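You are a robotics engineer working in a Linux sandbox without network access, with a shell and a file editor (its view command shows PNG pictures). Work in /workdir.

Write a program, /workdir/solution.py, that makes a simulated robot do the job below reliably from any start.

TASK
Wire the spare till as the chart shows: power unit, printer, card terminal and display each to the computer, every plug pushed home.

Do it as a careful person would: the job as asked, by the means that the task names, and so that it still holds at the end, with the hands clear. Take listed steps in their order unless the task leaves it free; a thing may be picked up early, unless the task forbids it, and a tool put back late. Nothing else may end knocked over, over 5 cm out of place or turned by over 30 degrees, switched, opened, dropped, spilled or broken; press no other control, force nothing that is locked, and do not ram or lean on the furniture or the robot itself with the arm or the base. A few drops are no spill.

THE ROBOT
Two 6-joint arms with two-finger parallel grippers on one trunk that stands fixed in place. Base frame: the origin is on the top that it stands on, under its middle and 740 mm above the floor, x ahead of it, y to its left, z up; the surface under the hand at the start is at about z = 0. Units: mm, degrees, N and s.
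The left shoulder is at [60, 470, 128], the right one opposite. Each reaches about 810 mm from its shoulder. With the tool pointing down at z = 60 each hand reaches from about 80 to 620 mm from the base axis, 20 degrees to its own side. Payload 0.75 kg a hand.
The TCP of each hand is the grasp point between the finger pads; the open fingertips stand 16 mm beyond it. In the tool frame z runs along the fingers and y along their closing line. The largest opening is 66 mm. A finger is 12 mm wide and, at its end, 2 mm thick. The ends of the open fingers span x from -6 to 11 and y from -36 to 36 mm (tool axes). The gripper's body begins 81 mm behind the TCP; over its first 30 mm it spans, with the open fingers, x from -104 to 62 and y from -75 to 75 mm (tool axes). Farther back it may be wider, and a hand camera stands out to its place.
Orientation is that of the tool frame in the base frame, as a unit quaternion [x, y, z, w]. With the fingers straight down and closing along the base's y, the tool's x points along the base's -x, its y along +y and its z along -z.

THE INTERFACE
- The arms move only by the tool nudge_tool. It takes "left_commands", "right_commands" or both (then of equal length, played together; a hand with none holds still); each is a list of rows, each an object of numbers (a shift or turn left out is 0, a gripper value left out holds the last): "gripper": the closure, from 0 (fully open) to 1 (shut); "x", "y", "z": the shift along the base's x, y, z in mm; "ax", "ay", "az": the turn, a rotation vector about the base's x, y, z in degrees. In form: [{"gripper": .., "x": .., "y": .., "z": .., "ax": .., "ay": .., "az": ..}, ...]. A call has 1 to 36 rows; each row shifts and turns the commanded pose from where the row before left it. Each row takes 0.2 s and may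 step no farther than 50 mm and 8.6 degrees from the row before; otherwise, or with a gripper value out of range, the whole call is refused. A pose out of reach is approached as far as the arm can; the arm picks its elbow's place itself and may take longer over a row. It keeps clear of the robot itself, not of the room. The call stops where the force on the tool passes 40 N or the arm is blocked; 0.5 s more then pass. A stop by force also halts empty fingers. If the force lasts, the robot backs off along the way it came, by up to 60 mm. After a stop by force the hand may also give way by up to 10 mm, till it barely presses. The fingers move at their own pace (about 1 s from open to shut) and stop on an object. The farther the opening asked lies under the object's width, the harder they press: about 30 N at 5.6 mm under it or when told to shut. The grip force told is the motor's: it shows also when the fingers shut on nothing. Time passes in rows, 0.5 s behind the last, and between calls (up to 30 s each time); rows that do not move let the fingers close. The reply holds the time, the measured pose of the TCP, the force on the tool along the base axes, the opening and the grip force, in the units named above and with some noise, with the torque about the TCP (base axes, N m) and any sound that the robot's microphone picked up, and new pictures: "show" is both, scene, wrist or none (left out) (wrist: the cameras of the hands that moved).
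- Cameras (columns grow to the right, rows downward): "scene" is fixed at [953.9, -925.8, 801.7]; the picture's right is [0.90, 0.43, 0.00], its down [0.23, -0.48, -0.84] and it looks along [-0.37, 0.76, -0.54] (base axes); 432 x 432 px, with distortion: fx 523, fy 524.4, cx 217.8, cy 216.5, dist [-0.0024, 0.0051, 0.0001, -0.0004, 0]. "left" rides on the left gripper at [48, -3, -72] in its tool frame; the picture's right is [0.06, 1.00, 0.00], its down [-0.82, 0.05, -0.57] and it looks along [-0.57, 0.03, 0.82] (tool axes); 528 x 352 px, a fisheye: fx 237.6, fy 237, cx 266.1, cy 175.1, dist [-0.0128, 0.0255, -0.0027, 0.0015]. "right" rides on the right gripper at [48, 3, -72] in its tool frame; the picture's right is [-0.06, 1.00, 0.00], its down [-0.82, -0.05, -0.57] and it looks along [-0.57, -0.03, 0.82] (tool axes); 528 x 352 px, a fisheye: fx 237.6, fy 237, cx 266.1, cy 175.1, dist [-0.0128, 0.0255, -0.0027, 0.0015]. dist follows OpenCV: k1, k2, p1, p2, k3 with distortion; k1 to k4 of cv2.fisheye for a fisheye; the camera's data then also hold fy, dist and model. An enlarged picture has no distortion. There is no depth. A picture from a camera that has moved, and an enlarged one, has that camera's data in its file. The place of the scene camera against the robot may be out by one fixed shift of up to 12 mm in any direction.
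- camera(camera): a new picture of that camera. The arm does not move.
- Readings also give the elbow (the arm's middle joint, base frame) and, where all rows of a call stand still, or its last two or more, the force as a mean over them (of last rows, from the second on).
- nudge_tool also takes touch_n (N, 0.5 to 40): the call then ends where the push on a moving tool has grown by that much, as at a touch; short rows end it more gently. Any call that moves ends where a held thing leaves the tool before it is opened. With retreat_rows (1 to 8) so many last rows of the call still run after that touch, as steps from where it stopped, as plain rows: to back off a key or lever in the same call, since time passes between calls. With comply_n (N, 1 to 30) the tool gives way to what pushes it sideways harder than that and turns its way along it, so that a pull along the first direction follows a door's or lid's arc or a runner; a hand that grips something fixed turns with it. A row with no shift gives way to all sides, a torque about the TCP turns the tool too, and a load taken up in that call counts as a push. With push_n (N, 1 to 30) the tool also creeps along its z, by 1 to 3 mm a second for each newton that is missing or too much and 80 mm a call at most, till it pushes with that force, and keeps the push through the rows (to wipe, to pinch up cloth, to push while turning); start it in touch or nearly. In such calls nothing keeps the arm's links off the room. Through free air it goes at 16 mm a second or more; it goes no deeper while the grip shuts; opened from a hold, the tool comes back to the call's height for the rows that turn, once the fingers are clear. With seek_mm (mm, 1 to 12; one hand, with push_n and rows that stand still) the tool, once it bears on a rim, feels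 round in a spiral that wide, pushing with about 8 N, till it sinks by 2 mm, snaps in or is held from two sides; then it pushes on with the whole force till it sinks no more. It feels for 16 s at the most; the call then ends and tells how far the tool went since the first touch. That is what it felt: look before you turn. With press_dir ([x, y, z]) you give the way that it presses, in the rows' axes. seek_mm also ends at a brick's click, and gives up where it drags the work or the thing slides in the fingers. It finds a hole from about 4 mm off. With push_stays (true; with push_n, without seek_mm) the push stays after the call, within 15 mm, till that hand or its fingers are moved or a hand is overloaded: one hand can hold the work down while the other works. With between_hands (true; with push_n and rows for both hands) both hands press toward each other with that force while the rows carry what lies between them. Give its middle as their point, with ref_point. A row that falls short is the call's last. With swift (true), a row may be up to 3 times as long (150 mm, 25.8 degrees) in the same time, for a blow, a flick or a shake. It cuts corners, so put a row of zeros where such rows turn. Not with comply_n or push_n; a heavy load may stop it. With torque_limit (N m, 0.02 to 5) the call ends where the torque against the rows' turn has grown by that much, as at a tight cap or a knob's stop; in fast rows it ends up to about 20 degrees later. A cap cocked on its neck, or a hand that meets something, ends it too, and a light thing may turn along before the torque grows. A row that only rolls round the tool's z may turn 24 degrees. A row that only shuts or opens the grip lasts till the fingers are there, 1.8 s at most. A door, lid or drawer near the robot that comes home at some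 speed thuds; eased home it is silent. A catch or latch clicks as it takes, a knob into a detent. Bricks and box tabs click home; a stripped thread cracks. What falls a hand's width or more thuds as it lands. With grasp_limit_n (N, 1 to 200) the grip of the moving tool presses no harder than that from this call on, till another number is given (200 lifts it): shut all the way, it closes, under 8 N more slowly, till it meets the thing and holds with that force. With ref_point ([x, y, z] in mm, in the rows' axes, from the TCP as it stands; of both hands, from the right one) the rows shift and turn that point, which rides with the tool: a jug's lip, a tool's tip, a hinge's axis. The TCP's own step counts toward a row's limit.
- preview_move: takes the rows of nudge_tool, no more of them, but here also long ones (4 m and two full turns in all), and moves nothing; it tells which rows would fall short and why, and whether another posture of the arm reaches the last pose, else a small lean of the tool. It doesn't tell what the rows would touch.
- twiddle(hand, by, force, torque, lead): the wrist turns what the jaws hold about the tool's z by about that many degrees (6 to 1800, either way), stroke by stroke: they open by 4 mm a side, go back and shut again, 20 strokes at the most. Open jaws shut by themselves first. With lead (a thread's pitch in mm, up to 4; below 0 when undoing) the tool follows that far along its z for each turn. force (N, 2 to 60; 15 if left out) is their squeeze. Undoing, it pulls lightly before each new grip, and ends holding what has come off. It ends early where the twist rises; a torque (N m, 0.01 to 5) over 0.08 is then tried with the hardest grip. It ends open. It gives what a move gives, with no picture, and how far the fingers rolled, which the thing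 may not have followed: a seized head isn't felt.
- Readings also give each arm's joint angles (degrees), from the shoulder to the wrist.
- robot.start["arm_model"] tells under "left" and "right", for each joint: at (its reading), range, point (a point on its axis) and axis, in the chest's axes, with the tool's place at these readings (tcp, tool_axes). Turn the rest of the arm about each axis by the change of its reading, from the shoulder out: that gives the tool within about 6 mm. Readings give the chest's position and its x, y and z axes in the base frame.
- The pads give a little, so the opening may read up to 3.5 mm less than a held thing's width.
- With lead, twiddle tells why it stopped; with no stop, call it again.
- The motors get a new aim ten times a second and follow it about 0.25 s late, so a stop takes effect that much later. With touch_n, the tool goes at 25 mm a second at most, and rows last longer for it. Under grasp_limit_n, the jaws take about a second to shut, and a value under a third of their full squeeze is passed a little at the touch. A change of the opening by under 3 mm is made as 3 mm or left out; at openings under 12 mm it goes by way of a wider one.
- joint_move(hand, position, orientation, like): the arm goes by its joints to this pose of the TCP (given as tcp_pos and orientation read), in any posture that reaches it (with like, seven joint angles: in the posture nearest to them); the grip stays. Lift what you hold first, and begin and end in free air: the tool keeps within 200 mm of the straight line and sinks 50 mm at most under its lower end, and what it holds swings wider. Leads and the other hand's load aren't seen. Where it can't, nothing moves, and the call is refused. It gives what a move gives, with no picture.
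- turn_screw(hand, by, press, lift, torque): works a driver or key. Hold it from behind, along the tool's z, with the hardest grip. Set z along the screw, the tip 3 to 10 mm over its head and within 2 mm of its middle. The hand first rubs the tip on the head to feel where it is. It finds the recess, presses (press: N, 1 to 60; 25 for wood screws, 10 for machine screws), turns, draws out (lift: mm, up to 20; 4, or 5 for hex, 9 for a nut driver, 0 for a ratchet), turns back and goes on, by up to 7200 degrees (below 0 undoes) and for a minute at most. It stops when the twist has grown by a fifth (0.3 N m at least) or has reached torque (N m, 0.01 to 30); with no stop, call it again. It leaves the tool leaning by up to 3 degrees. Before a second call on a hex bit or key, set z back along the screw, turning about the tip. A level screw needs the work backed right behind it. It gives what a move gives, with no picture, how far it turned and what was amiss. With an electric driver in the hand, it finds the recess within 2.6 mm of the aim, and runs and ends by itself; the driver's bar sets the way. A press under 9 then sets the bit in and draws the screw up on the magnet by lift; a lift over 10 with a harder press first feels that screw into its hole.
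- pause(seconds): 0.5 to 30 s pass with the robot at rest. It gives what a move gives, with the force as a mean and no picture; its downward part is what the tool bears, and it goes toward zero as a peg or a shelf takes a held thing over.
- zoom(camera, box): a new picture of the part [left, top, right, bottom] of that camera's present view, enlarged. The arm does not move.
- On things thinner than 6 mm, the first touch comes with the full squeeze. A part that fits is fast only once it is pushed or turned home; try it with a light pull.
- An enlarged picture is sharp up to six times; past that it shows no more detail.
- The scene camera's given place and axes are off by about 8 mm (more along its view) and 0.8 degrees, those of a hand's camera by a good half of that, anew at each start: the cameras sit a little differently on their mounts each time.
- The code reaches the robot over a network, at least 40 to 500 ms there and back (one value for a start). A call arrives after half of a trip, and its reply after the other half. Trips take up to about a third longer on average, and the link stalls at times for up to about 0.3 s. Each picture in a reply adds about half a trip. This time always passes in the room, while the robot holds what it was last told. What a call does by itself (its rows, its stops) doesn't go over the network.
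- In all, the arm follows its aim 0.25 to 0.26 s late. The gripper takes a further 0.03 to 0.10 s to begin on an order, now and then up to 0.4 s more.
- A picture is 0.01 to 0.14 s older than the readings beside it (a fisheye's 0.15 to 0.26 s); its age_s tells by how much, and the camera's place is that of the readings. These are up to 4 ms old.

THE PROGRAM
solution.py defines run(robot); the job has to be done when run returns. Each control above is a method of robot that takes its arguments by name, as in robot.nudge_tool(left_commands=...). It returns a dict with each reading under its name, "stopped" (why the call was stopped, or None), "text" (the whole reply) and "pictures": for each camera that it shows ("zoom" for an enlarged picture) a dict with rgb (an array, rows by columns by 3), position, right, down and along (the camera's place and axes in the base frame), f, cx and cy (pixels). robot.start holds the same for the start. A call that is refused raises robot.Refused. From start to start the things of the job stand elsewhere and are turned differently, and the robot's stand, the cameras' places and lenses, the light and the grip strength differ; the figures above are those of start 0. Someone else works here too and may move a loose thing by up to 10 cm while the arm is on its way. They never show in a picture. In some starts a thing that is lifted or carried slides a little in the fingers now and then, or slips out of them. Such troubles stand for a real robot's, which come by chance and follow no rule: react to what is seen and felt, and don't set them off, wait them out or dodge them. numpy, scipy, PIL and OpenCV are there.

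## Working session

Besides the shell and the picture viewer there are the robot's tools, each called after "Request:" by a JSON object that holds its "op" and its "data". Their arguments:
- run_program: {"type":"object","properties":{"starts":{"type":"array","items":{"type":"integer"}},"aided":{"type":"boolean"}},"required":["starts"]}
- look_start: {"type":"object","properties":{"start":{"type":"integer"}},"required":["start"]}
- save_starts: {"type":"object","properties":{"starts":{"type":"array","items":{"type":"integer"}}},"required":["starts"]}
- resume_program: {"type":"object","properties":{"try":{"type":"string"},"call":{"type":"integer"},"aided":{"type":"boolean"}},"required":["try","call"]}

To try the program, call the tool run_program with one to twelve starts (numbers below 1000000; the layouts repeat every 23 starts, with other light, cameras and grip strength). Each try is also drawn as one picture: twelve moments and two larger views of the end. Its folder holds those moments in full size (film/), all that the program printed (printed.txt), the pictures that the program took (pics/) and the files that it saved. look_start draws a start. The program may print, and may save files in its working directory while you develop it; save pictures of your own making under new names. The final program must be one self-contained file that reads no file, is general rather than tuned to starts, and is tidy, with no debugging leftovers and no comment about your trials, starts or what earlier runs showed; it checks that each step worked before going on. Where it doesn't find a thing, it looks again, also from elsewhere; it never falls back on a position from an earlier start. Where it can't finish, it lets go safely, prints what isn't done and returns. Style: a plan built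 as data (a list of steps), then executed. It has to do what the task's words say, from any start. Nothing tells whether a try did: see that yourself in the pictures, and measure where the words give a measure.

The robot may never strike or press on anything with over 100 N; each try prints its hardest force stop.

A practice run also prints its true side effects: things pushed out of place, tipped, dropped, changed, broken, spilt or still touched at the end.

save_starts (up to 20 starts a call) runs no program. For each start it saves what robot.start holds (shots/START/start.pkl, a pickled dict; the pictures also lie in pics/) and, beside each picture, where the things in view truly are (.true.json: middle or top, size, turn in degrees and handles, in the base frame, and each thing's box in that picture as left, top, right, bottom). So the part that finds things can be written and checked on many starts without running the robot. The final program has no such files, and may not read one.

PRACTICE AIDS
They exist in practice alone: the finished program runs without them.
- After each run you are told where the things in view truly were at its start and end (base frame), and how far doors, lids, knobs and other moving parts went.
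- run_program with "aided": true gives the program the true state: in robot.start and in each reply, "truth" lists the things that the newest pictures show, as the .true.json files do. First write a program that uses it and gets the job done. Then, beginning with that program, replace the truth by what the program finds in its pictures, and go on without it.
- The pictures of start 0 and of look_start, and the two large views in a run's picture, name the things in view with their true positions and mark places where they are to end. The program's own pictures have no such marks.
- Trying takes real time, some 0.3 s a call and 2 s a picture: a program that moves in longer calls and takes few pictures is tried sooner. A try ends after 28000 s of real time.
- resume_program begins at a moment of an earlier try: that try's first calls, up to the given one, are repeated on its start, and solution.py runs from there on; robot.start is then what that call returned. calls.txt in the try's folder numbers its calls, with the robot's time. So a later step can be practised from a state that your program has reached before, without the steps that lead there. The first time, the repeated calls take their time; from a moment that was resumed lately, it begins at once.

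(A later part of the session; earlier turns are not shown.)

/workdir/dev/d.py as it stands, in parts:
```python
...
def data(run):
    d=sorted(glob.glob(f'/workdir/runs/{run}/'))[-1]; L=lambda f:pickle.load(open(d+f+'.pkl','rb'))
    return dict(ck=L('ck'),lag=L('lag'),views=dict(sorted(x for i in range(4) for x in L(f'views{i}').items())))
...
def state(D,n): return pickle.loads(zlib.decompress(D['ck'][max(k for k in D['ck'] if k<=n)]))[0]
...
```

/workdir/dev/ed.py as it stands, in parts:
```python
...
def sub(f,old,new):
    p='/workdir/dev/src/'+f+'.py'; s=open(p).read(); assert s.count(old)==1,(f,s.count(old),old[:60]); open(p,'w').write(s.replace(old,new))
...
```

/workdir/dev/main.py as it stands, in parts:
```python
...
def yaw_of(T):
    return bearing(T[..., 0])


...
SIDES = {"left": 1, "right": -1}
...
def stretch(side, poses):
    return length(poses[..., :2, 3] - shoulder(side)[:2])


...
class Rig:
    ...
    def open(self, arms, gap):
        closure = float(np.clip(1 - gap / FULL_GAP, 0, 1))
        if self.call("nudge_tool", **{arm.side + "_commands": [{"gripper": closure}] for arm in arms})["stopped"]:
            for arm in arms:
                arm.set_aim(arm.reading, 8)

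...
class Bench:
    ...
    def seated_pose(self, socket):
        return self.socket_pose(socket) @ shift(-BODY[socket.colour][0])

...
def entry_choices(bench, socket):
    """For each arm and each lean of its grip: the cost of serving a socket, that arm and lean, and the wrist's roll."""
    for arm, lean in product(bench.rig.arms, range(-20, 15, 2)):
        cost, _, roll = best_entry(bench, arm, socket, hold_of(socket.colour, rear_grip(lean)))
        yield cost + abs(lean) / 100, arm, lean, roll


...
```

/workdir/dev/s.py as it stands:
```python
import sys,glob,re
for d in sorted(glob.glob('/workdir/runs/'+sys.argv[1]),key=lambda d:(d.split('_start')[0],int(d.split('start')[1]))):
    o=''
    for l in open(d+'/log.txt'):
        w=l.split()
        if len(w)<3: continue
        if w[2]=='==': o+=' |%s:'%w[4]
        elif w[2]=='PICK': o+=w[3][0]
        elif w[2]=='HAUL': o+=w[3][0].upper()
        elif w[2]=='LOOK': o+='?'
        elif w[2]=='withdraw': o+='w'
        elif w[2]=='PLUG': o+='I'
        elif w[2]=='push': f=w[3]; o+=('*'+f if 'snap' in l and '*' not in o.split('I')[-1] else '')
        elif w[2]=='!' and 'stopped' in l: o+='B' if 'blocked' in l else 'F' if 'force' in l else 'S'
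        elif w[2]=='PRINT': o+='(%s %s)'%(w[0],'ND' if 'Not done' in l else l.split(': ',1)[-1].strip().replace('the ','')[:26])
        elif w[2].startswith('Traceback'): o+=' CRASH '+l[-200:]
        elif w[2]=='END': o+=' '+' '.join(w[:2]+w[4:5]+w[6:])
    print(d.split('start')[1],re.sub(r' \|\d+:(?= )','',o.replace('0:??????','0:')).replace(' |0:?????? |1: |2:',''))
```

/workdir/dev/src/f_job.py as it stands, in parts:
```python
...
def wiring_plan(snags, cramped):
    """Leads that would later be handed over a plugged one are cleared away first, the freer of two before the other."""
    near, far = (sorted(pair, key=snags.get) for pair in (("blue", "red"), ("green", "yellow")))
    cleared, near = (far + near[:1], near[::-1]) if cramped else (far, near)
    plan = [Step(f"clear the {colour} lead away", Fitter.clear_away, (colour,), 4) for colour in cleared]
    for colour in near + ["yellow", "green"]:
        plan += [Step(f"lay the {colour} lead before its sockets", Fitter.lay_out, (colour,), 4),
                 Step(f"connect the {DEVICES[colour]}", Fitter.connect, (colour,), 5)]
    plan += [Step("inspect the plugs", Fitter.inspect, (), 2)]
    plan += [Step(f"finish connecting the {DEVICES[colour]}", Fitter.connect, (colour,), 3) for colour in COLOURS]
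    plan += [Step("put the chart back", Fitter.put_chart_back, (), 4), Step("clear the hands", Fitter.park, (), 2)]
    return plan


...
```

```bash
cd /workdir/dev && cat > e.py <<'E'
from ed import *
sub('f_job','Fitter.clear_away, (colour,), 4)','Fitter.clear_away, (colour,), 5)')
sub('f_job','Fitter.lay_out, (colour,), 4)','Fitter.lay_out, (colour,), 5)')
E
python e.py; ./mk.sh ''; python s.py '05*start2[13][69]'; python tops.py 2 1.0 057_216:0-2000; sed -n 75,254p src/a_base.py
```

```text
216  |4:L(115 fingers did not get cord a)LR |5:LR |6:R?L |7:R(410 fingers did not get cord a)R(473 fingers did not get cord a)R(542 fingers did not get cord a)R(603 fingers did not get cord a)(608 ND) |8:rlI*25.00BlI*20.00 |9:LF |10:?lIw*12.00lI*16.00 |11:?R |12:rlIBwBBBBwBwBBBBwBwBB*18.00rI*16.00 |13:?(1256 neither hand reaches socke)?(1270 neither hand reaches socke)?(1284 neither hand reaches socke)?(1298 neither hand reaches socke)(1300 ND) |14:???(1319 neither hand reaches socke)?(1333 neither hand reaches socke)?(1347 neither hand reaches socke)?(1361 neither hand reaches socke)?(1375 neither hand reaches socke)(1377 ND) |19:???(1405 neither hand reaches socke)?(1419 neither hand reaches socke)?(1433 neither hand reaches socke)(1435 ND) 1444 t1930 3676 376 filled 6
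236  |4:RL |5:RL |6:LR |7:rI*12.00rI*16.00 |8:LR |9:rI*16.00rI*12.00 |10:L |11:rrI*18lI*16.00 |12:L |13:lI*12.00lI*18 892 t1409 1850 186 filled 8
239  |4:LFR |5:LR |6:RFL |7:R(326 fingers did not get cord a)R(403 fingers did not get cord a)R(465 fingers did not get cord a)R(544 fingers did not get cord a)(547 ND) |8:llI*20.00lF(652 stopped in row 7 (left han)lF(674 stopped in row 8 (left han)L(715 fingers did not get cord a)LlI*25.00 |9:LF |10:?lIB*18.00lI*20.00 |11:??R |12:rlIBB*18.00rI*25.00 |13:?(1139 neither hand reaches socke)?(1153 neither hand reaches socke)?(1167 neither hand reaches socke)?(1181 neither hand reaches socke)(1183 ND) |14:?(1195 neither hand reaches socke)?(1209 neither hand reaches socke)?(1223 neither hand reaches socke)?(1237 neither hand reaches socke)?(1251 neither hand reaches socke)(1253 ND) |19:?(1274 neither hand reaches socke)?(1288 neither hand reaches socke)?(1302 neither hand reaches socke)(1304 ND) 1313 t1908 3546 389 filled 6
216  97 t116 114 21 filled 0
def frame(rotation, place):
    T = shift(*place)
    T[:3, :3] = rotation.as_matrix()
    return T


def twist(x):
    return frame(Rotation.from_rotvec(np.radians(x[3:6])), x[:3])


def untwist(T):
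    return np.r_[T[:3, 3], Rotation.from_matrix(T[:3, :3]).as_rotvec(degrees=True)]


def apply(T, points):
    points = np.asarray(points, float)
    if T.ndim == 2:
        return points @ T[:3, :3].T + T[:3, 3]
    return points @ np.swapaxes(T[..., :3, :3], -1, -2) + T[..., None, :3, 3]


def step_between(A, B):
    """Shift and rotation vector, in the base's axes, that lead from pose A to pose B."""
    return np.r_[B[:3, 3] - A[:3, 3], untwist(B @ inverse(A))[3:]]


def medoid(poses):
    """The pose that agrees best with the others, and the earlier of two."""
    return min(poses, key=lambda pose: round(sum(length(step_between(pose, other)) for other in poses), 3))


def bearing(v):
    return np.degrees(np.arctan2(v[..., 1], v[..., 0]))


def yaw_of(T):
    return bearing(T[..., 0])


def wrap(angle):
    return (angle + 180) % 360 - 180


def length(v):
    return np.linalg.norm(v, axis=-1)


def unit(v):
    return np.asarray(v, float) / np.maximum(length(v), 1e-12)[..., None]


def lattice(*axes):
    return np.array(list(product(*axes)), float)


def options(*choices):
    return lattice(*choices).T


inverse = np.linalg.inv


def linearised(function, x):
    value = function(x)
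    return value, np.stack([(function(x + d) - value) * 1e3 for d in np.eye(len(x)) * 1e-3], -1)


def solve(residuals, x, spread, scale=1.0, rounds=2):
    """Robust Gauss-Newton fit of values that are expected within their spread of zero."""
    x, spread = np.array(x, float), np.asarray(spread, float)
    for _ in range(rounds):
        r, J = linearised(lambda x: residuals(x) / scale, x)
        step = np.zeros(len(x))
        for _ in range(4):
            w = 1 / (1 + ((r + J @ step) / 2) ** 2)
            step = -np.linalg.solve(J.T @ (J * w[:, None]) + np.diag(spread ** -2), J.T @ (w * r) + x / spread ** 2)
        x += step
    return x


# ---------------------------------------------------------------------------------------- kinematics

SIDES = {"left": 1, "right": -1}
UPPER_ARM, FOREARM, HAND, KINK = 305.9, 300.0, 199.7, 11.24
JOINT_LOW, JOINT_HIGH = np.array([-175, -104, 2, -175, -105, -175]), np.array([175, 70, 178, 175, 126, 175])
JOINT_SIGNS = {"left": np.array([-1, 1, 1, -1, 1, -1]), "right": np.ones(6)}
FULL_REACH = 602.5


def shoulder(side):
    return np.array([60.0, 470.0 * SIDES[side], 128.0])


def stretch(side, poses):
    return length(poses[..., :2, 3] - shoulder(side)[:2])


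def links(side, joints):
    """Frames of the upper arm, the forearm and the tool."""
    q = np.moveaxis(np.asarray(joints, float), -1, 0)
    upper = shift(*shoulder(side)) @ turn(Z, q[0]) @ turn(Y, q[1] + KINK)
    fore = upper @ shift(z=UPPER_ARM) @ turn(Y, q[2] - KINK)
    return upper, fore, fore @ shift(z=FOREARM) @ turn(Z, q[3]) @ turn(Y, q[4]) @ turn(Z, q[5]) @ shift(z=HAND)


def tool_at(side, joints):
    return links(side, joints)[2]


def wrist_of(side, tool):
    return tool[..., :3, 3] - HAND * tool[..., :3, 2] - shoulder(side)


def joints_for(side, tool):
    """Joint angles for a pose of the tool. Out of reach, the arm stretches towards it."""
    wrist = wrist_of(side, tool)
    span = np.clip(length(wrist), 50, FULL_REACH)
    bend = np.arccos((span ** 2 - UPPER_ARM ** 2 - FOREARM ** 2) / (2 * UPPER_ARM * FOREARM))
    pitch = np.arctan2(length(wrist[..., :2]), wrist[..., 2]) - np.arctan2(
        FOREARM * np.sin(bend), UPPER_ARM + FOREARM * np.cos(bend))
    waist, pitch, bend = np.degrees([np.arctan2(wrist[..., 1], wrist[..., 0]), pitch, bend])
    M = turn(Y, -pitch - bend) @ turn(Z, -waist) @ tool
    hand = np.degrees([np.arctan2(M[..., 1, 2], M[..., 0, 2]), np.arccos(np.clip(M[..., 2, 2], -1, 1)),
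                       np.arctan2(M[..., 2, 1], -M[..., 2, 0])])
    return np.stack([waist, pitch - KINK, bend + KINK, *hand], -1)


def jacobian(side, joints, carried=np.eye(4)):
    """Step of a frame that rides on the tool, for one degree of each joint."""
    here = tool_at(side, joints) @ carried
    return np.stack([100 * step_between(here, T) for T in tool_at(side, joints + np.eye(6) / 100) @ carried], 1)


def pointing_down(heading, lean=0.0):
    """The tool with its camera behind the heading; with a lean, the wrist is ahead of the fingers."""
    return turn(Z, heading) @ turn(Y, 180 + np.asarray(lean))


def finger_rings(gap):
    """Corners of cross-sections of both fingers, from the tips up."""
    return np.array([[lattice((-1.5 - 0.364 * up, 8.4 + 0.196 * up + 0.2 * max(up - 35, 0)),
                              (s * (gap / 2 + 0.075 * up), s * (gap / 2 + min(1.7 + 0.447 * up, 26))), [16 - up])
                      for up in (0, 8, 16, 26, 36, 46, 56, 66, 73)] for s in (-1, 1)])


GRIPPER_HULL = np.concatenate([
    lattice((-19, 19), np.linspace(-76, 76, 7), [-72]), lattice((-35, 35), (-25, 0, 25), (-72, -97)),
    lattice((46, 68), (-13, 13), (-71, -93)), lattice((-60, -79, -98), (-23, 0, 23), [-96]),
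    lattice([-109], (-23, 23), [-117]), lattice((-35, 35), (-35, 35), (-150, -200))])
LINK_HULL = lattice((-30, 30), (-68, -23, 23, 68), np.linspace(30, 330, 11))


def clearance(boxes, points):
    """Least distance of the points from upright boxes, each a frame and its half sizes."""
    least = np.full(points.shape[:-2], np.inf)
    for T, half in boxes:
        beyond = np.abs((points - T[:3, 3]) @ T[:3, :3]) - half
        distance = length(np.maximum(beyond, 0)) + np.minimum(beyond.max(-1), 0)
        least = np.minimum(least, distance.min(-1))
    return least


def base_clearance(side, tool):
    """Room that the gripper has left at its own arm's base, by which of its sides faces it."""
    outward = (tool[..., :3, 3] - shoulder(side)) * [1, 1, 0]
    x, y = (np.sum(unit(outward) * tool[..., :3, axis], -1) for axis in (X, Y))
    return length(outward) - 134 - 28 * np.maximum(x, 0) - 42 * np.abs(y) + np.maximum(tool[..., 2, 3] - 80, 0)


def arm_clearance(boxes, side, joints, gap):
    """Room between an arm and the boxes. The links and the table get some more than the gripper."""
    upper, fore, tool = links(side, joints)
    body, rings = apply(tool, GRIPPER_HULL), finger_rings(gap)
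    backs = np.linspace(rings[:, 5:, 1], rings[:, 5:, 3], 6)[1:-1]
    hand = np.concatenate([body, apply(tool, rings.reshape(-1, 3)), apply(tool, backs.reshape(-1, 3))], -2)
    arm = np.concatenate([apply(upper, LINK_HULL), apply(fore, LINK_HULL)], -2)
    return np.min([clearance(boxes, hand), clearance(boxes, arm) - 4, body[..., 2].min(-1) - 15,
                   base_clearance(side, tool)], 0)
```

View /workdir/runs/057_start216/film.png

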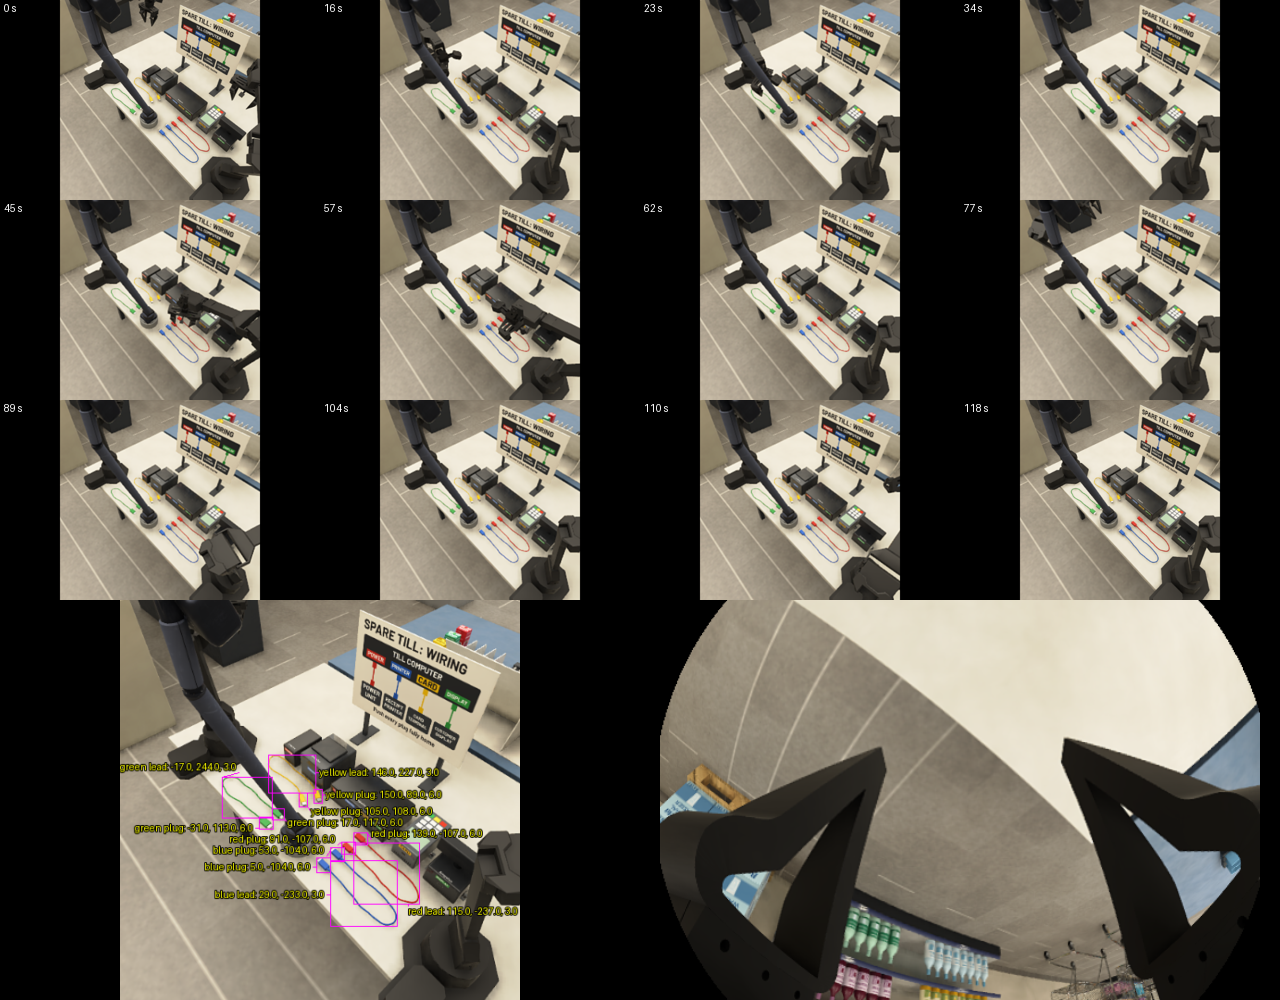

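```bash
cd /workdir/dev && cat > t11.py <<'E'
from d import *
D=data('056_start239'); b=state(D,1e9).bench
print(b.row[:3,3],yaw_of(b.row),b.chart[:3,3])
for s in b.along:
    p=b.seated_pose(s); print(s,p[:3,3],[stretch(k,p).round() for k in SIDES],[ (round(c,1),a.side,l) for c,a,l,_ in [min(entry_choices(b,s),key=lambda c:c[0])]])
E
python t11.py; ls /workdir/dev/*.py /workdir/dev/*.md /workdir/*.md 2>/dev/null | tr '\n' ' '; ls -d ../runs/*_start9 ../runs/*_start32 ../runs/*_start55 ../runs/*_start216 ../runs/*_start239
```

```text
[177.79 -51.16   0.  ] 179.69388541758576 [465.87  39.07   0.  ]
Socket(colour='red', device='computer') [163.21  26.92  36.  ] [np.float64(455.0), np.float64(508.0)] [(np.float64(1.0), 'right', 0)]
Socket(colour='blue', device='computer') [162.93 -25.08  36.  ] [np.float64(506.0), np.float64(457.0)] [(np.float64(1.0), 'left', 0)]
Socket(colour='yellow', device='computer') [162.65 -77.08  36.  ] [np.float64(557.0), np.float64(406.0)] [(np.float64(1.0), 'right', 0)]
Socket(colour='green', device='computer') [ 162.38 -129.08   36.  ] [np.float64(608.0), np.float64(356.0)] [(np.float64(0.0), 'right', 0)]
Socket(colour='red', device='power unit') [164.45 259.03  36.  ] [np.float64(235.0), np.float64(736.0)] [(np.float64(1.0), 'left', 0)]
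Socket(colour='blue', device='printer') [163.83 143.76  36.  ] [np.float64(342.0), np.float64(622.0)] [(np.float64(1.1), 'left', -6)]
Socket(colour='yellow', device='card terminal') [ 161.83 -231.02   36.  ] [np.float64(708.0), np.float64(260.0)] [(np.float64(1.0), 'right', 0)]
Socket(colour='green', device='display') [ 161.19 -350.89   36.  ] [np.float64(827.0), np.float64(156.0)] [(np.float64(35.3), 'right', 0)]
/workdir/dev/ca.py /workdir/dev/cal.py /workdir/dev/cal2.py /workdir/dev/cl.py /workdir/dev/cl2.py /workdir/dev/cs.py /workdir/dev/d.py /workdir/dev/dbg.py /workdir/dev/dims.py /workdir/dev/e.py /workdir/dev/e1.py /workdir/dev/e2.py /workdir/dev/ed.py /workdir/dev/en.py /workdir/dev/fing.py /workdir/dev/fr.py /workdir/dev/fr2.py /workdir/dev/fr3.py /workdir/dev/geo.py /workdir/dev/h.py /workdir/dev/ho.py /workdir/dev/hooks.py /workdir/dev/in2.py /workdir/dev/in3.py /workdir/dev/in4.py /workdir/dev/in5.py /workdir/dev/in6.py /workdir/dev/in7.py /workdir/dev/ins.py /workdir/dev/j.py /workdir/dev/kin.py /workdir/dev/lay.py /workdir/dev/lay2.py /workdir/dev/main.py /workdir/dev/main_old.py /workdir/dev/old.py /workdir/dev/p1.py /workdir/dev/p2.py /workdir/dev/pd.py /workdir/dev/pics.py /workdir/dev/pk.py /workdir/dev/plan.py /workdir/dev/pp.py /workdir/dev/proto.py /workdir/dev/pz.py /workdir/dev/raw.py /workdir/dev/s.py /workdir/dev/sb.py /workdir/dev/sc0.py /workdir/dev/sc1.py /workdir/dev/sc2.py /workdir/dev/sp.py /workdir/dev/sp2.py /workdir/dev/t1.py /workdir/dev/t10.py /workdir/dev/t11.py /workdir/dev/t2.py /workdir/dev/t3.py /workdir/dev/t3b.py /workdir/dev/t4.py /workdir/dev/t5.py /workdir/dev/t6.py /workdir/dev/t7.py /workdir/dev/t8.py /workdir/dev/t9.py /workdir/dev/ti.py /workdir/dev/tmp.py /workdir/dev/tops.py /workdir/dev/u.py /workdir/dev/un.py /workdir/dev/vis.py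 /workdir/dev/w1.py /workdir/dev/w2.py /workdir/dev/w3.py /workdir/dev/w4.py /workdir/dev/wb.py /workdir/dev/x1.py /workdir/dev/x2.py /workdir/dev/x3.py /workdir/dev/x4.py /workdir/dev/x5.py /workdir/dev/x6.py /workdir/dev/x7.py /workdir/dev/x8.py /workdir/dev/x9.py /workdir/dev/xc.py /workdir/dev/xh.py /workdir/dev/xi.py /workdir/dev/z.py ../runs/005_start9
../runs/009_start32
../runs/026_start9
../runs/030_start9
../runs/033_start9
../runs/034_start32
../runs/048_start216
../runs/056_start216
../runs/056_start239
../runs/057_start216ls: cannot access '../runs/*_start55': No such file or directory
```

View /workdir/runs/056_start239/film.png

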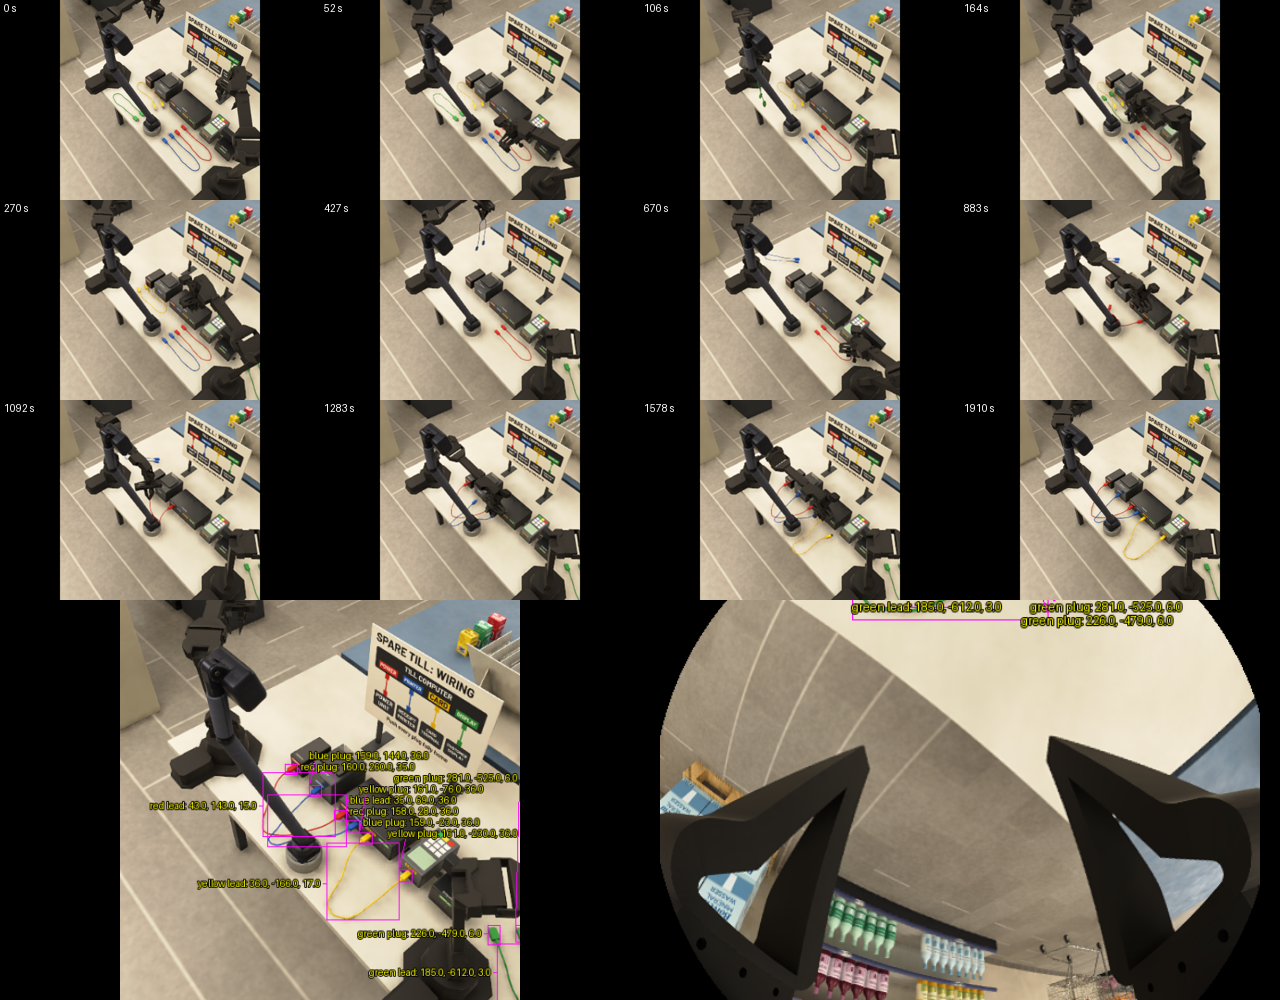

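Request:
{"op": "run_program", "data": {"starts": [272,273,274,275,299,300,301,302,303,304,305,306], "aided": true}}

```text
start 272: the program ran to its end; ended at 1953 s after 968 calls; force stops 0; side effects: none; picture: runs/071_start272/film.png
truly, at the start (base frame, mm): red lead middle [504.0, 2.0, 3.0]; red plug middle [531.0, -128.0, 6.0], turned -179.0 degrees; red plug middle [483.0, -129.0, 6.0], turned -179.0 degrees; blue lead middle [626.0, -25.0, 3.0]; blue plug middle [644.0, -156.0, 6.0], turned 177.0 degrees; blue plug middle [596.0, -154.0, 6.0], turned 177.0 degrees; yellow lead middle [479.0, -373.0, 3.0]; yellow plug middle [525.0, -250.0, 6.0], turned -15.0 degrees; yellow plug middle [479.0, -237.0, 6.0], turned -15.0 degrees; green lead middle [602.0, -451.0, 3.0]; green plug middle [611.0, -319.0, 6.0], turned 7.0 degrees; green plug middle [563.0, -324.0, 6.0], turned 7.0 degrees; wiring chart middle [191.0, -36.0, 210.0], turned 95.0 degrees
truly, at the end (base frame, mm): red lead middle [557.0, -342.0, 18.0]; red plug middle [440.0, -460.0, 36.0], turned 90.0 degrees; red plug middle [440.0, -228.0, 36.0], turned 90.0 degrees; blue lead middle [564.0, -262.0, 17.0]; blue plug middle [441.0, -345.0, 36.0], turned 90.0 degrees; blue plug middle [441.0, -176.0, 36.0], turned 89.0 degrees; yellow lead middle [564.0, -51.0, 15.0]; yellow plug middle [439.0, 30.0, 36.0], turned 89.0 degrees; yellow plug middle [439.0, -124.0, 36.0], turned 90.0 degrees; green lead middle [559.0, 39.0, 17.0]; green plug middle [441.0, 150.0, 36.0], turned 90.0 degrees; green plug middle [441.0, -72.0, 36.0], turned 90.0 degrees

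start 273: the program ran to its end; ended at 1538 s after 1074 calls; force stops 1, the hardest at 40 N; side effects: none; picture: runs/071_start273/film.png
truly, at the start (base frame, mm): red lead middle [462.0, 139.0, 3.0]; red plug middle [508.0, 20.0, 6.0], turned -162.0 degrees; red plug middle [463.0, 5.0, 6.0], turned -162.0 degrees; blue lead middle [515.0, 24.0, 3.0]; blue plug middle [518.0, -108.0, 6.0], turned 171.0 degrees; blue plug middle [470.0, -100.0, 6.0], turned 171.0 degrees; yellow lead middle [458.0, -353.0, 3.0]; yellow plug middle [507.0, -236.0, 6.0], turned -25.0 degrees; yellow plug middle [463.0, -215.0, 6.0], turned -25.0 degrees; green lead middle [635.0, -311.0, 3.0]; green plug middle [621.0, -180.0, 6.0], turned 16.0 degrees; green plug middle [575.0, -193.0, 6.0], turned 16.0 degrees; wiring chart middle [83.0, -176.0, 210.0], turned 39.0 degrees
truly, at the end (base frame, mm): red lead middle [556.0, -301.0, 17.0]; red plug middle [440.0, -410.0, 36.0], turned 90.0 degrees; red plug middle [440.0, -178.0, 36.0], turned 90.0 degrees; blue lead middle [564.0, -212.0, 17.0]; blue plug middle [441.0, -295.0, 35.0], turned 91.0 degrees; blue plug middle [441.0, -126.0, 37.0], turned 90.0 degrees; yellow lead middle [563.0, 18.0, 16.0]; yellow plug middle [439.0, 80.0, 36.0], turned 89.0 degrees; yellow plug middle [439.0, -74.0, 36.0], turned 90.0 degrees; green lead middle [559.0, 90.0, 18.0]; green plug middle [441.0, 200.0, 36.0], turned 90.0 degrees; green plug middle [441.0, -22.0, 36.0], turned 90.0 degrees

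start 274: the program ran to its end; ended at 1976 s after 1294 calls; force stops 0; side effects: none; picture: runs/071_start274/film.png
truly, at the start (base frame, mm): red lead middle [554.0, 326.0, 3.0]; red plug middle [522.0, 198.0, 6.0], turned 156.0 degrees; red plug middle [478.0, 218.0, 6.0], turned 156.0 degrees; blue lead middle [652.0, 174.0, 2.0]; blue plug middle [631.0, 43.0, 6.0], turned 160.0 degrees; blue plug middle [586.0, 60.0, 6.0], turned 160.0 degrees; yellow lead middle [469.0, -161.0, 3.0]; yellow plug middle [503.0, -31.0, 6.0], turned -5.0 degrees; yellow plug middle [456.0, -27.0, 6.0], turned -5.0 degrees; green lead middle [618.0, -192.0, 3.0]; green plug middle [642.0, -62.0, 6.0], turned 0.0 degrees; green plug middle [594.0, -62.0, 6.0], turned 0.0 degrees; wiring chart middle [213.0, 13.0, 210.0], turned 94.0 degrees
truly, at the end (base frame, mm): red lead middle [557.0, -143.0, 17.0]; red plug middle [440.0, -260.0, 36.0], turned 90.0 degrees; red plug middle [440.0, -28.0, 36.0], turned 90.0 degrees; blue lead middle [565.0, -59.0, 17.0]; blue plug middle [441.0, -145.0, 36.0], turned 90.0 degrees; blue plug middle [441.0, 24.0, 36.0], turned 90.0 degrees; yellow lead middle [565.0, 153.0, 17.0]; yellow plug middle [439.0, 230.0, 36.0], turned 89.0 degrees; yellow plug middle [439.0, 76.0, 36.0], turned 90.0 degrees

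start 275: the program ran to its end; ended at 1664 s after 949 calls; force stops 0; side effects: none; picture: runs/071_start275/film.png
truly, at the start (base frame, mm): red lead middle [468.0, 124.0, 3.0]; red plug middle [509.0, -1.0, 6.0], turned -171.0 degrees; red plug middle [461.0, -9.0, 6.0], turned -171.0 degrees; blue lead middle [586.0, 157.0, 3.0]; blue plug middle [617.0, 28.0, 6.0], turned -177.0 degrees; blue plug middle [569.0, 26.0, 6.0], turned -177.0 degrees; yellow lead middle [465.0, -325.0, 3.0]; yellow plug middle [520.0, -208.0, 6.0], turned -25.0 degrees; yellow plug middle [476.0, -188.0, 6.0], turned -25.0 degrees; green lead middle [582.0, -241.0, 3.0]; green plug middle [614.0, -113.0, 6.0], turned -3.0 degrees; green plug middle [566.0, -110.0, 6.0], turned -3.0 degrees; wiring chart middle [158.0, -108.0, 210.0], turned 98.0 degrees
truly, at the end (base frame, mm): red lead middle [557.0, -245.0, 17.0]; red plug middle [440.0, -360.0, 35.0], turned 90.0 degrees; red plug middle [440.0, -128.0, 36.0], turned 90.0 degrees; blue lead middle [563.0, -160.0, 13.0]; blue plug middle [440.0, -245.0, 36.0], turned 90.0 degrees; blue plug middle [441.0, -76.0, 35.0], turned 90.0 degrees; yellow lead middle [564.0, 65.0, 17.0]; yellow plug middle [439.0, 130.0, 36.0], turned 90.0 degrees; yellow plug middle [439.0, -24.0, 36.0], turned 90.0 degrees; green lead middle [559.0, 140.0, 18.0]; green plug middle [441.0, 250.0, 36.0], turned 90.0 degrees; green plug middle [441.0, 28.0, 36.0], turned 91.0 degrees

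start 299: the program ran to its end; ended at 1779 s after 1168 calls; force stops 2, the hardest at 40 N; side effects: none; picture: runs/071_start299/film.png
truly, at the start (base frame, mm): red lead middle [473.0, 280.0, 3.0]; red plug middle [504.0, 152.0, 6.0], turned -177.0 degrees; red plug middle [456.0, 149.0, 6.0], turned -177.0 degrees; blue lead middle [555.0, 243.0, 3.0]; blue plug middle [614.0, 124.0, 6.0], turned -164.0 degrees; blue plug middle [567.0, 111.0, 6.0], turned -164.0 degrees; yellow lead middle [526.0, -241.0, 3.0]; yellow plug middle [531.0, -108.0, 6.0], turned 8.0 degrees; yellow plug middle [484.0, -114.0, 6.0], turned 8.0 degrees; green lead middle [575.0, -120.0, 3.0]; green plug middle [563.0, 11.0, 6.0], turned 13.0 degrees; green plug middle [517.0, 0.0, 6.0], turned 13.0 degrees; wiring chart middle [169.0, -50.0, 210.0], turned 86.0 degrees
truly, at the end (base frame, mm): red lead middle [557.0, -194.0, 17.0]; red plug middle [440.0, -310.0, 36.0], turned 90.0 degrees; red plug middle [440.0, -78.0, 36.0], turned 90.0 degrees; blue lead middle [565.0, -110.0, 17.0]; blue plug middle [441.0, -195.0, 36.0], turned 90.0 degrees; blue plug middle [441.0, -26.0, 36.0], turned 89.0 degrees; yellow lead middle [552.0, 131.0, 17.0]; yellow plug middle [439.0, 180.0, 36.0], turned 90.0 degrees; yellow plug middle [439.0, 26.0, 36.0], turned 91.0 degrees; green lead middle [559.0, 190.0, 20.0]; green plug middle [441.0, 300.0, 36.0], turned 90.0 degrees; green plug middle [441.0, 78.0, 36.0], turned 90.0 degrees

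start 300: the program ran to its end; ended at 1697 s after 1090 calls; force stops 2, the hardest at 40 N; side effects: none; picture: runs/071_start300/film.png
truly, at the start (base frame, mm): red lead middle [458.0, 217.0, 3.0]; red plug middle [515.0, 109.0, 6.0], turned -147.0 degrees; red plug middle [475.0, 82.0, 6.0], turned -147.0 degrees; blue lead middle [642.0, 111.0, 3.0]; blue plug middle [617.0, -18.0, 6.0], turned 158.0 degrees; blue plug middle [572.0, -1.0, 6.0], turned 158.0 degrees; yellow lead middle [554.0, -330.0, 4.0]; yellow plug middle [526.0, -197.0, 6.0], turned 20.0 degrees; yellow plug middle [483.0, -219.0, 6.0], turned 20.0 degrees; green lead middle [586.0, -346.0, 3.0]; green plug middle [626.0, -220.0, 6.0], turned -7.0 degrees; green plug middle [579.0, -214.0, 6.0], turned -5.0 degrees; wiring chart middle [150.0, 80.0, 210.0], turned 92.0 degrees
truly, at the end (base frame, mm): red lead middle [556.0, -253.0, 18.0]; red plug middle [441.0, -360.0, 36.0], turned 91.0 degrees; red plug middle [440.0, -128.0, 36.0], turned 90.0 degrees; blue lead middle [564.0, -159.0, 16.0]; blue plug middle [441.0, -245.0, 36.0], turned 90.0 degrees; blue plug middle [441.0, -76.0, 36.0], turned 90.0 degrees; yellow lead middle [565.0, 53.0, 16.0]; yellow plug middle [439.0, 130.0, 36.0], turned 90.0 degrees; yellow plug middle [439.0, -24.0, 36.0], turned 90.0 degrees; green lead middle [559.0, 140.0, 18.0]; green plug middle [441.0, 250.0, 36.0], turned 90.0 degrees; green plug middle [441.0, 28.0, 36.0], turned 90.0 degrees

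start 301: the program ran to its end; ended at 1629 s after 922 calls; force stops 0; side effects: none; picture: runs/071_start301/film.png
truly, at the start (base frame, mm): red lead middle [548.0, 146.0, 4.0]; red plug middle [523.0, 16.0, 6.0], turned 158.0 degrees; red plug middle [478.0, 34.0, 6.0], turned 159.0 degrees; blue lead middle [562.0, 225.0, 3.0]; blue plug middle [639.0, 128.0, 6.0], turned -163.0 degrees; blue plug middle [584.0, 84.0, 6.0], turned -160.0 degrees; yellow lead middle [461.0, -224.0, 3.0]; yellow plug middle [515.0, -111.0, 6.0], turned -30.0 degrees; yellow plug middle [474.0, -88.0, 6.0], turned -30.0 degrees; green lead middle [571.0, -316.0, 3.0]; green plug middle [610.0, -189.0, 6.0], turned -6.0 degrees; green plug middle [562.0, -184.0, 6.0], turned -6.0 degrees; wiring chart middle [142.0, -141.0, 210.0], turned 89.0 degrees
truly, at the end (base frame, mm): red lead middle [557.0, -244.0, 16.0]; red plug middle [440.0, -360.0, 36.0], turned 90.0 degrees; red plug middle [440.0, -128.0, 36.0], turned 90.0 degrees; blue lead middle [564.0, -162.0, 16.0]; blue plug middle [441.0, -245.0, 36.0], turned 90.0 degrees; blue plug middle [441.0, -76.0, 36.0], turned 90.0 degrees; yellow lead middle [562.0, 70.0, 17.0]; yellow plug middle [439.0, 130.0, 36.0], turned 89.0 degrees; yellow plug middle [439.0, -24.0, 36.0], turned 90.0 degrees; green lead middle [559.0, 140.0, 18.0]; green plug middle [441.0, 250.0, 36.0], turned 90.0 degrees; green plug middle [441.0, 28.0, 36.0], turned 90.0 degrees

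start 302: the program ran to its end; ended at 1781 s after 1075 calls; force stops 0; side effects: none; picture: runs/071_start302/film.png
truly, at the start (base frame, mm): red lead middle [459.0, 30.0, 3.0]; red plug middle [511.0, -83.0, 6.0], turned -153.0 degrees; red plug middle [468.0, -105.0, 6.0], turned -153.0 degrees; blue lead middle [600.0, 164.0, 3.0]; blue plug middle [626.0, 34.0, 6.0], turned -179.0 degrees; blue plug middle [578.0, 33.0, 6.0], turned -179.0 degrees; yellow lead middle [475.0, -337.0, 4.0]; yellow plug middle [498.0, -207.0, 6.0], turned -5.0 degrees; yellow plug middle [452.0, -205.0, 6.0], turned 0.0 degrees; green lead middle [545.0, -327.0, 4.0]; green plug middle [619.0, -219.0, 6.0], turned -26.0 degrees; green plug middle [578.0, -198.0, 6.0], turned -19.0 degrees; wiring chart middle [173.0, -184.0, 210.0], turned 77.0 degrees
truly, at the end (base frame, mm): red lead middle [555.0, -302.0, 18.0]; red plug middle [440.0, -410.0, 36.0], turned 90.0 degrees; red plug middle [440.0, -178.0, 36.0], turned 90.0 degrees; blue lead middle [564.0, -210.0, 16.0]; blue plug middle [441.0, -295.0, 36.0], turned 90.0 degrees; blue plug middle [441.0, -126.0, 36.0], turned 90.0 degrees; yellow lead middle [565.0, 4.0, 16.0]; yellow plug middle [439.0, 80.0, 36.0], turned 90.0 degrees; yellow plug middle [439.0, -74.0, 36.0], turned 90.0 degrees; green lead middle [559.0, 90.0, 18.0]; green plug middle [441.0, 200.0, 35.0], turned 90.0 degrees; green plug middle [441.0, -22.0, 36.0], turned 90.0 degrees

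start 303: the program ran to its end; ended at 1641 s after 991 calls; force stops 0; side effects: none; picture: runs/071_start303/film.png
truly, at the start (base frame, mm): red lead middle [465.0, 233.0, 3.0]; red plug middle [519.0, 116.0, 6.0], turned -160.0 degrees; red plug middle [474.0, 100.0, 6.0], turned -160.0 degrees; blue lead middle [564.0, 105.0, 3.0]; blue plug middle [623.0, -11.0, 6.0], turned -159.0 degrees; blue plug middle [578.0, -28.0, 6.0], turned -159.0 degrees; yellow lead middle [470.0, -319.0, 3.0]; yellow plug middle [535.0, -208.0, 6.0], turned -29.0 degrees; yellow plug middle [493.0, -184.0, 6.0], turned -29.0 degrees; green lead middle [616.0, -306.0, 3.0]; green plug middle [636.0, -176.0, 6.0], turned 2.0 degrees; green plug middle [588.0, -177.0, 6.0], turned 2.0 degrees; wiring chart middle [127.0, -69.0, 210.0], turned 92.0 degrees
truly, at the end (base frame, mm): red lead middle [557.0, -248.0, 17.0]; red plug middle [440.0, -360.0, 36.0], turned 90.0 degrees; red plug middle [440.0, -128.0, 36.0], turned 90.0 degrees; blue lead middle [564.0, -164.0, 16.0]; blue plug middle [441.0, -245.0, 36.0], turned 90.0 degrees; blue plug middle [441.0, -76.0, 36.0], turned 90.0 degrees; yellow lead middle [564.0, 64.0, 17.0]; yellow plug middle [439.0, 130.0, 36.0], turned 89.0 degrees; yellow plug middle [439.0, -24.0, 36.0], turned 90.0 degrees; green lead middle [559.0, 141.0, 18.0]; green plug middle [441.0, 250.0, 36.0], turned 90.0 degrees; green plug middle [441.0, 28.0, 36.0], turned 91.0 degrees

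start 304: the program ran to its end; ended at 1645 s after 978 calls; force stops 0; side effects: none; picture: runs/071_start304/film.png
truly, at the start (base frame, mm): red lead middle [483.0, 240.0, 3.0]; red plug middle [512.0, 111.0, 6.0], turned -178.0 degrees; red plug middle [464.0, 109.0, 6.0], turned -178.0 degrees; blue lead middle [596.0, 166.0, 3.0]; blue plug middle [619.0, 36.0, 6.0], turned 180.0 degrees; blue plug middle [571.0, 36.0, 6.0], turned 180.0 degrees; yellow lead middle [457.0, -311.0, 3.0]; yellow plug middle [502.0, -194.0, 6.0], turned -25.0 degrees; yellow plug middle [459.0, -173.0, 6.0], turned -25.0 degrees; green lead middle [578.0, -170.0, 3.0]; green plug middle [559.0, -39.0, 6.0], turned 19.0 degrees; green plug middle [514.0, -55.0, 6.0], turned 19.0 degrees; wiring chart middle [176.0, -150.0, 210.0], turned 84.0 degrees
truly, at the end (base frame, mm): red lead middle [557.0, -245.0, 18.0]; red plug middle [440.0, -360.0, 36.0], turned 90.0 degrees; red plug middle [440.0, -128.0, 36.0], turned 90.0 degrees; blue lead middle [564.0, -159.0, 15.0]; blue plug middle [441.0, -245.0, 36.0], turned 90.0 degrees; blue plug middle [441.0, -76.0, 36.0], turned 90.0 degrees; yellow lead middle [564.0, 66.0, 17.0]; yellow plug middle [439.0, 130.0, 36.0], turned 90.0 degrees; yellow plug middle [439.0, -24.0, 36.0], turned 90.0 degrees; green lead middle [559.0, 141.0, 18.0]; green plug middle [441.0, 250.0, 36.0], turned 90.0 degrees; green plug middle [441.0, 28.0, 36.0], turned 90.0 degrees

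start 305: the program ran to its end; ended at 1652 s after 917 calls; force stops 0; side effects: none; picture: runs/071_start305/film.png
truly, at the start (base frame, mm): red lead middle [465.0, 224.0, 3.0]; red plug middle [478.0, 93.0, 6.0], turned 175.0 degrees; red plug middle [430.0, 97.0, 6.0], turned 175.0 degrees; blue lead middle [497.0, 66.0, 3.0]; blue plug middle [452.0, 21.0, 6.0], turned -151.0 degrees; blue plug middle [410.0, -2.0, 6.0], turned -152.0 degrees; yellow lead middle [464.0, -264.0, 3.0]; yellow plug middle [454.0, -131.0, 6.0], turned 15.0 degrees; yellow plug middle [408.0, -142.0, 6.0], turned 14.0 degrees; green lead middle [422.0, -360.0, 4.0]; green plug middle [470.0, -242.0, 6.0], turned -1.0 degrees; green plug middle [402.0, -221.0, 6.0], turned 0.0 degrees; wiring chart middle [140.0, -137.0, 210.0], turned 96.0 degrees
truly, at the end (base frame, mm): red lead middle [507.0, -244.0, 16.0]; red plug middle [390.0, -360.0, 36.0], turned 90.0 degrees; red plug middle [391.0, -128.0, 35.0], turned 90.0 degrees; blue lead middle [470.0, -225.0, 17.0]; blue plug middle [391.0, -245.0, 36.0], turned 90.0 degrees; blue plug middle [391.0, -76.0, 36.0], turned 90.0 degrees; yellow lead middle [515.0, 51.0, 17.0]; yellow plug middle [389.0, 130.0, 36.0], turned 90.0 degrees; yellow plug middle [389.0, -24.0, 36.0], turned 90.0 degrees; green lead middle [509.0, 140.0, 19.0]; green plug middle [391.0, 250.0, 36.0], turned 90.0 degrees; green plug middle [391.0, 28.0, 36.0], turned 90.0 degrees

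start 306: the program ran to its end; ended at 1513 s after 996 calls; force stops 0; side effects: none; picture: runs/071_start306/film.png
truly, at the start (base frame, mm): red lead middle [518.0, 170.0, 3.0]; red plug middle [517.0, 38.0, 6.0], turned 169.0 degrees; red plug middle [470.0, 47.0, 6.0], turned 169.0 degrees; blue lead middle [641.0, 242.0, 3.0]; blue plug middle [625.0, 111.0, 6.0], turned 163.0 degrees; blue plug middle [579.0, 125.0, 6.0], turned 163.0 degrees; yellow lead middle [488.0, -302.0, 3.0]; yellow plug middle [531.0, -175.0, 6.0], turned -8.0 degrees; yellow plug middle [483.0, -168.0, 6.0], turned -8.0 degrees; green lead middle [572.0, -192.0, 3.0]; green plug middle [620.0, -71.0, 6.0], turned -16.0 degrees; green plug middle [573.0, -58.0, 6.0], turned -16.0 degrees; wiring chart middle [174.0, -137.0, 210.0], turned 97.0 degrees
truly, at the end (base frame, mm): red lead middle [557.0, -245.0, 17.0]; red plug middle [440.0, -360.0, 35.0], turned 90.0 degrees; red plug middle [440.0, -128.0, 35.0], turned 90.0 degrees; blue lead middle [564.0, -162.0, 16.0]; blue plug middle [440.0, -245.0, 36.0], turned 90.0 degrees; blue plug middle [441.0, -76.0, 36.0], turned 90.0 degrees; yellow lead middle [565.0, 54.0, 17.0]; yellow plug middle [439.0, 130.0, 36.0], turned 90.0 degrees; yellow plug middle [439.0, -24.0, 36.0], turned 91.0 degrees; green lead middle [559.0, 143.0, 18.0]; green plug middle [441.0, 250.0, 36.0], turned 90.0 degrees; green plug middle [441.0, 28.0, 36.0], turned 90.0 degrees
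```

```bash
cd /workdir/dev; python s.py '071*'; cat > t12.py <<'E'
import glob,re,sys,numpy as np,collections
H=collections.defaultdict(list)
for f in sorted(glob.glob('/workdir/runs/%s/log.txt'%sys.argv[1])):
    L=[l for l in open(f) if ' seat ' in l]
    for l in L[8:]:
        H[re.search(r'\((.*)\)',l)[1]].append(-float(re.search(r'\[(.*)\]',l)[1].split()[0]))
for k in sorted(H): print(k.ljust(22),H[k])
E
python t12.py '071*'
```

```text
272  |4:RL |5:RL |6:LR |7:rI*16.00rI*16.00 |8:LR |9:rI*16.00rI*16.00 |10:LR |11:rI*16.00llI*22 |12:L |13:lI*12.00lrI*16.00 968 t1943 2302 205 filled 8
273  |2:?? |4:RL(136 cord is not where it was s)L |5:RL |6:LR |7:rI*20.00rI*20.00 |8:LR |9:rI*20.00rI*16.00 |10:L |11:llI*18lrrI*18 |12:L |13:llI*16.00rIFw*20.00 1074 t1537 2122 196 filled 8
274  |0:????? |2:?? |4:R?LS(192 stopped in row 13 (left ha)???L |5:????R?L |6:LL?RS(417 stopped in row 35 (right h)R(462 fingers did not get cord a)?RR |7:L?R |8:?rI*12.00rI*18 |9:R |10:?r?????lI*18????rI*12.00 |11:?L |12:?lI*18??lI*12.00 |13:L |14:?lI*12.00lI*12.00 1294 t1975 2426 227 filled 8
275  |4:RL |5:RL |6:LR |7:rI*18rI*12.00 |8:LR |9:rI*22.50rI*16.00 |10:L |11:lI*16.00lrI*18 |12:L |13:lI*16.00lI*18 949 t1656 2137 181 filled 8
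299  |4:RL |5:RL |6:LR |7:LR |8:rI*16.00rI*18 |9:?R |10:rI*18rI*16.00 |11:L |12:lI*12lF(698 stopped in row 2 (left han)??lF(731 stopped in row 2 (left han)LLL(835 fingers did not get cord a)LLlI*18 |13:L |14:lI*16.00lI*18 1168 t1775 2390 241 filled 8
300  |4:RL |5:RL |6:LLR |7:rI*18rI*12.00 |8:????LR |9:rI*20.00rI*20.00 |10:L |11:??lI*16.00????r??rrrIFw*20.00 |12:L |13:?lI*16.00?lIFw*12.00 1090 t1694 2234 209 filled 8
301  |4:RL |5:RL |6:LR |7:rI*16.00rI*16.00 |8:LR |9:rI*12.00rI*18 |10:L |11:lI*12.00lrI*18 |12:L |13:lI*16.00lI*18 922 t1622 2115 185 filled 8
302  |1:S(68 stopped in row 6 (left han) |4:RL |5:RL |6:LR |7:rI*16.00rI*16.00 |8:LR |9:rI*12.00rI*16.00 |10:?L |11:lrllI*22rrI*18 |12:?L |13:llI*16.00rI*18 1075 t1775 2268 210 filled 8
303  |4:RL |5:RL |6:LR |7:rI*18rI*16.00 |8:LR |9:rI*20.00rI*16.00 |10:???L |11:lI*16.00lrIww*18 |12:??L |13:lI*16.00lI*18 991 t1636 2090 190 filled 8
304  |4:RL |5:RL |6:LR |7:rI*12.00rI*18 |8:LR |9:rI*16.00rI*20.00 |10:?L |11:llrI*22lI*12.00 |12:?L |13:lI*16.00lI*18 978 t1639 2156 193 filled 8
305  |2:?? |4:RL |5:RL |6:LR |7:rI*16.00rI*12.00 |8:LR |9:rI*12.00rI*16.00 |10:?L |11:rlI*22.50rI*22 |12:LL |13:lI*16.00lI*18 917 t1645 2157 215 filled 8
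306  |4:RL |5:RL |6:LR |7:rI*16.00rI*18 |8:LR |9:rI*16.00rI*16.00 |10:L |11:lI*8.00rrrI*18 |12:L |13:lI*16.00lI*18 996 t1510 2060 191 filled 8
blue computer          [0.0, -0.1, 0.1, 0.6, 0.2, -0.1, 0.0, -0.0, -0.0, 0.2, -0.0, 0.1]
blue printer           [-0.1, 0.6, 0.1, -0.2, 0.2, 0.1, 0.1, 0.1, -0.0, 0.0, -0.1, 0.0]
green computer         [-0.2, -0.1, 0.0, 0.3, -0.1, -0.1, -0.0, -0.1, -0.0, 0.9, -0.2, 0.2]
green display          [-0.0, 0.1, 0.0, -0.0, 0.0, 0.0, -0.2, 0.3, -0.1, -0.0, 0.0, 0.1]
red computer           [-0.1, 0.2, -0.2, -0.2, 0.2, -0.3, 0.2, 0.2, 0.0, 0.0, 0.4, 0.3]
red power unit         [0.0, 0.0, -0.3, 0.2, -0.0, 0.4, 0.2, 0.0, 0.1, -0.0, 0.2, 0.5]
yellow card terminal   [0.2, 0.1, 0.1, 0.0, 0.1, 0.0, -0.0, 0.2, 0.4, 0.2, 0.0, 0.1]
yellow computer        [-0.1, 0.1, -0.1, 0.2, 0.1, 0.1, -0.1, -0.1, -0.0, 0.1, 0.3, 0.0]
```

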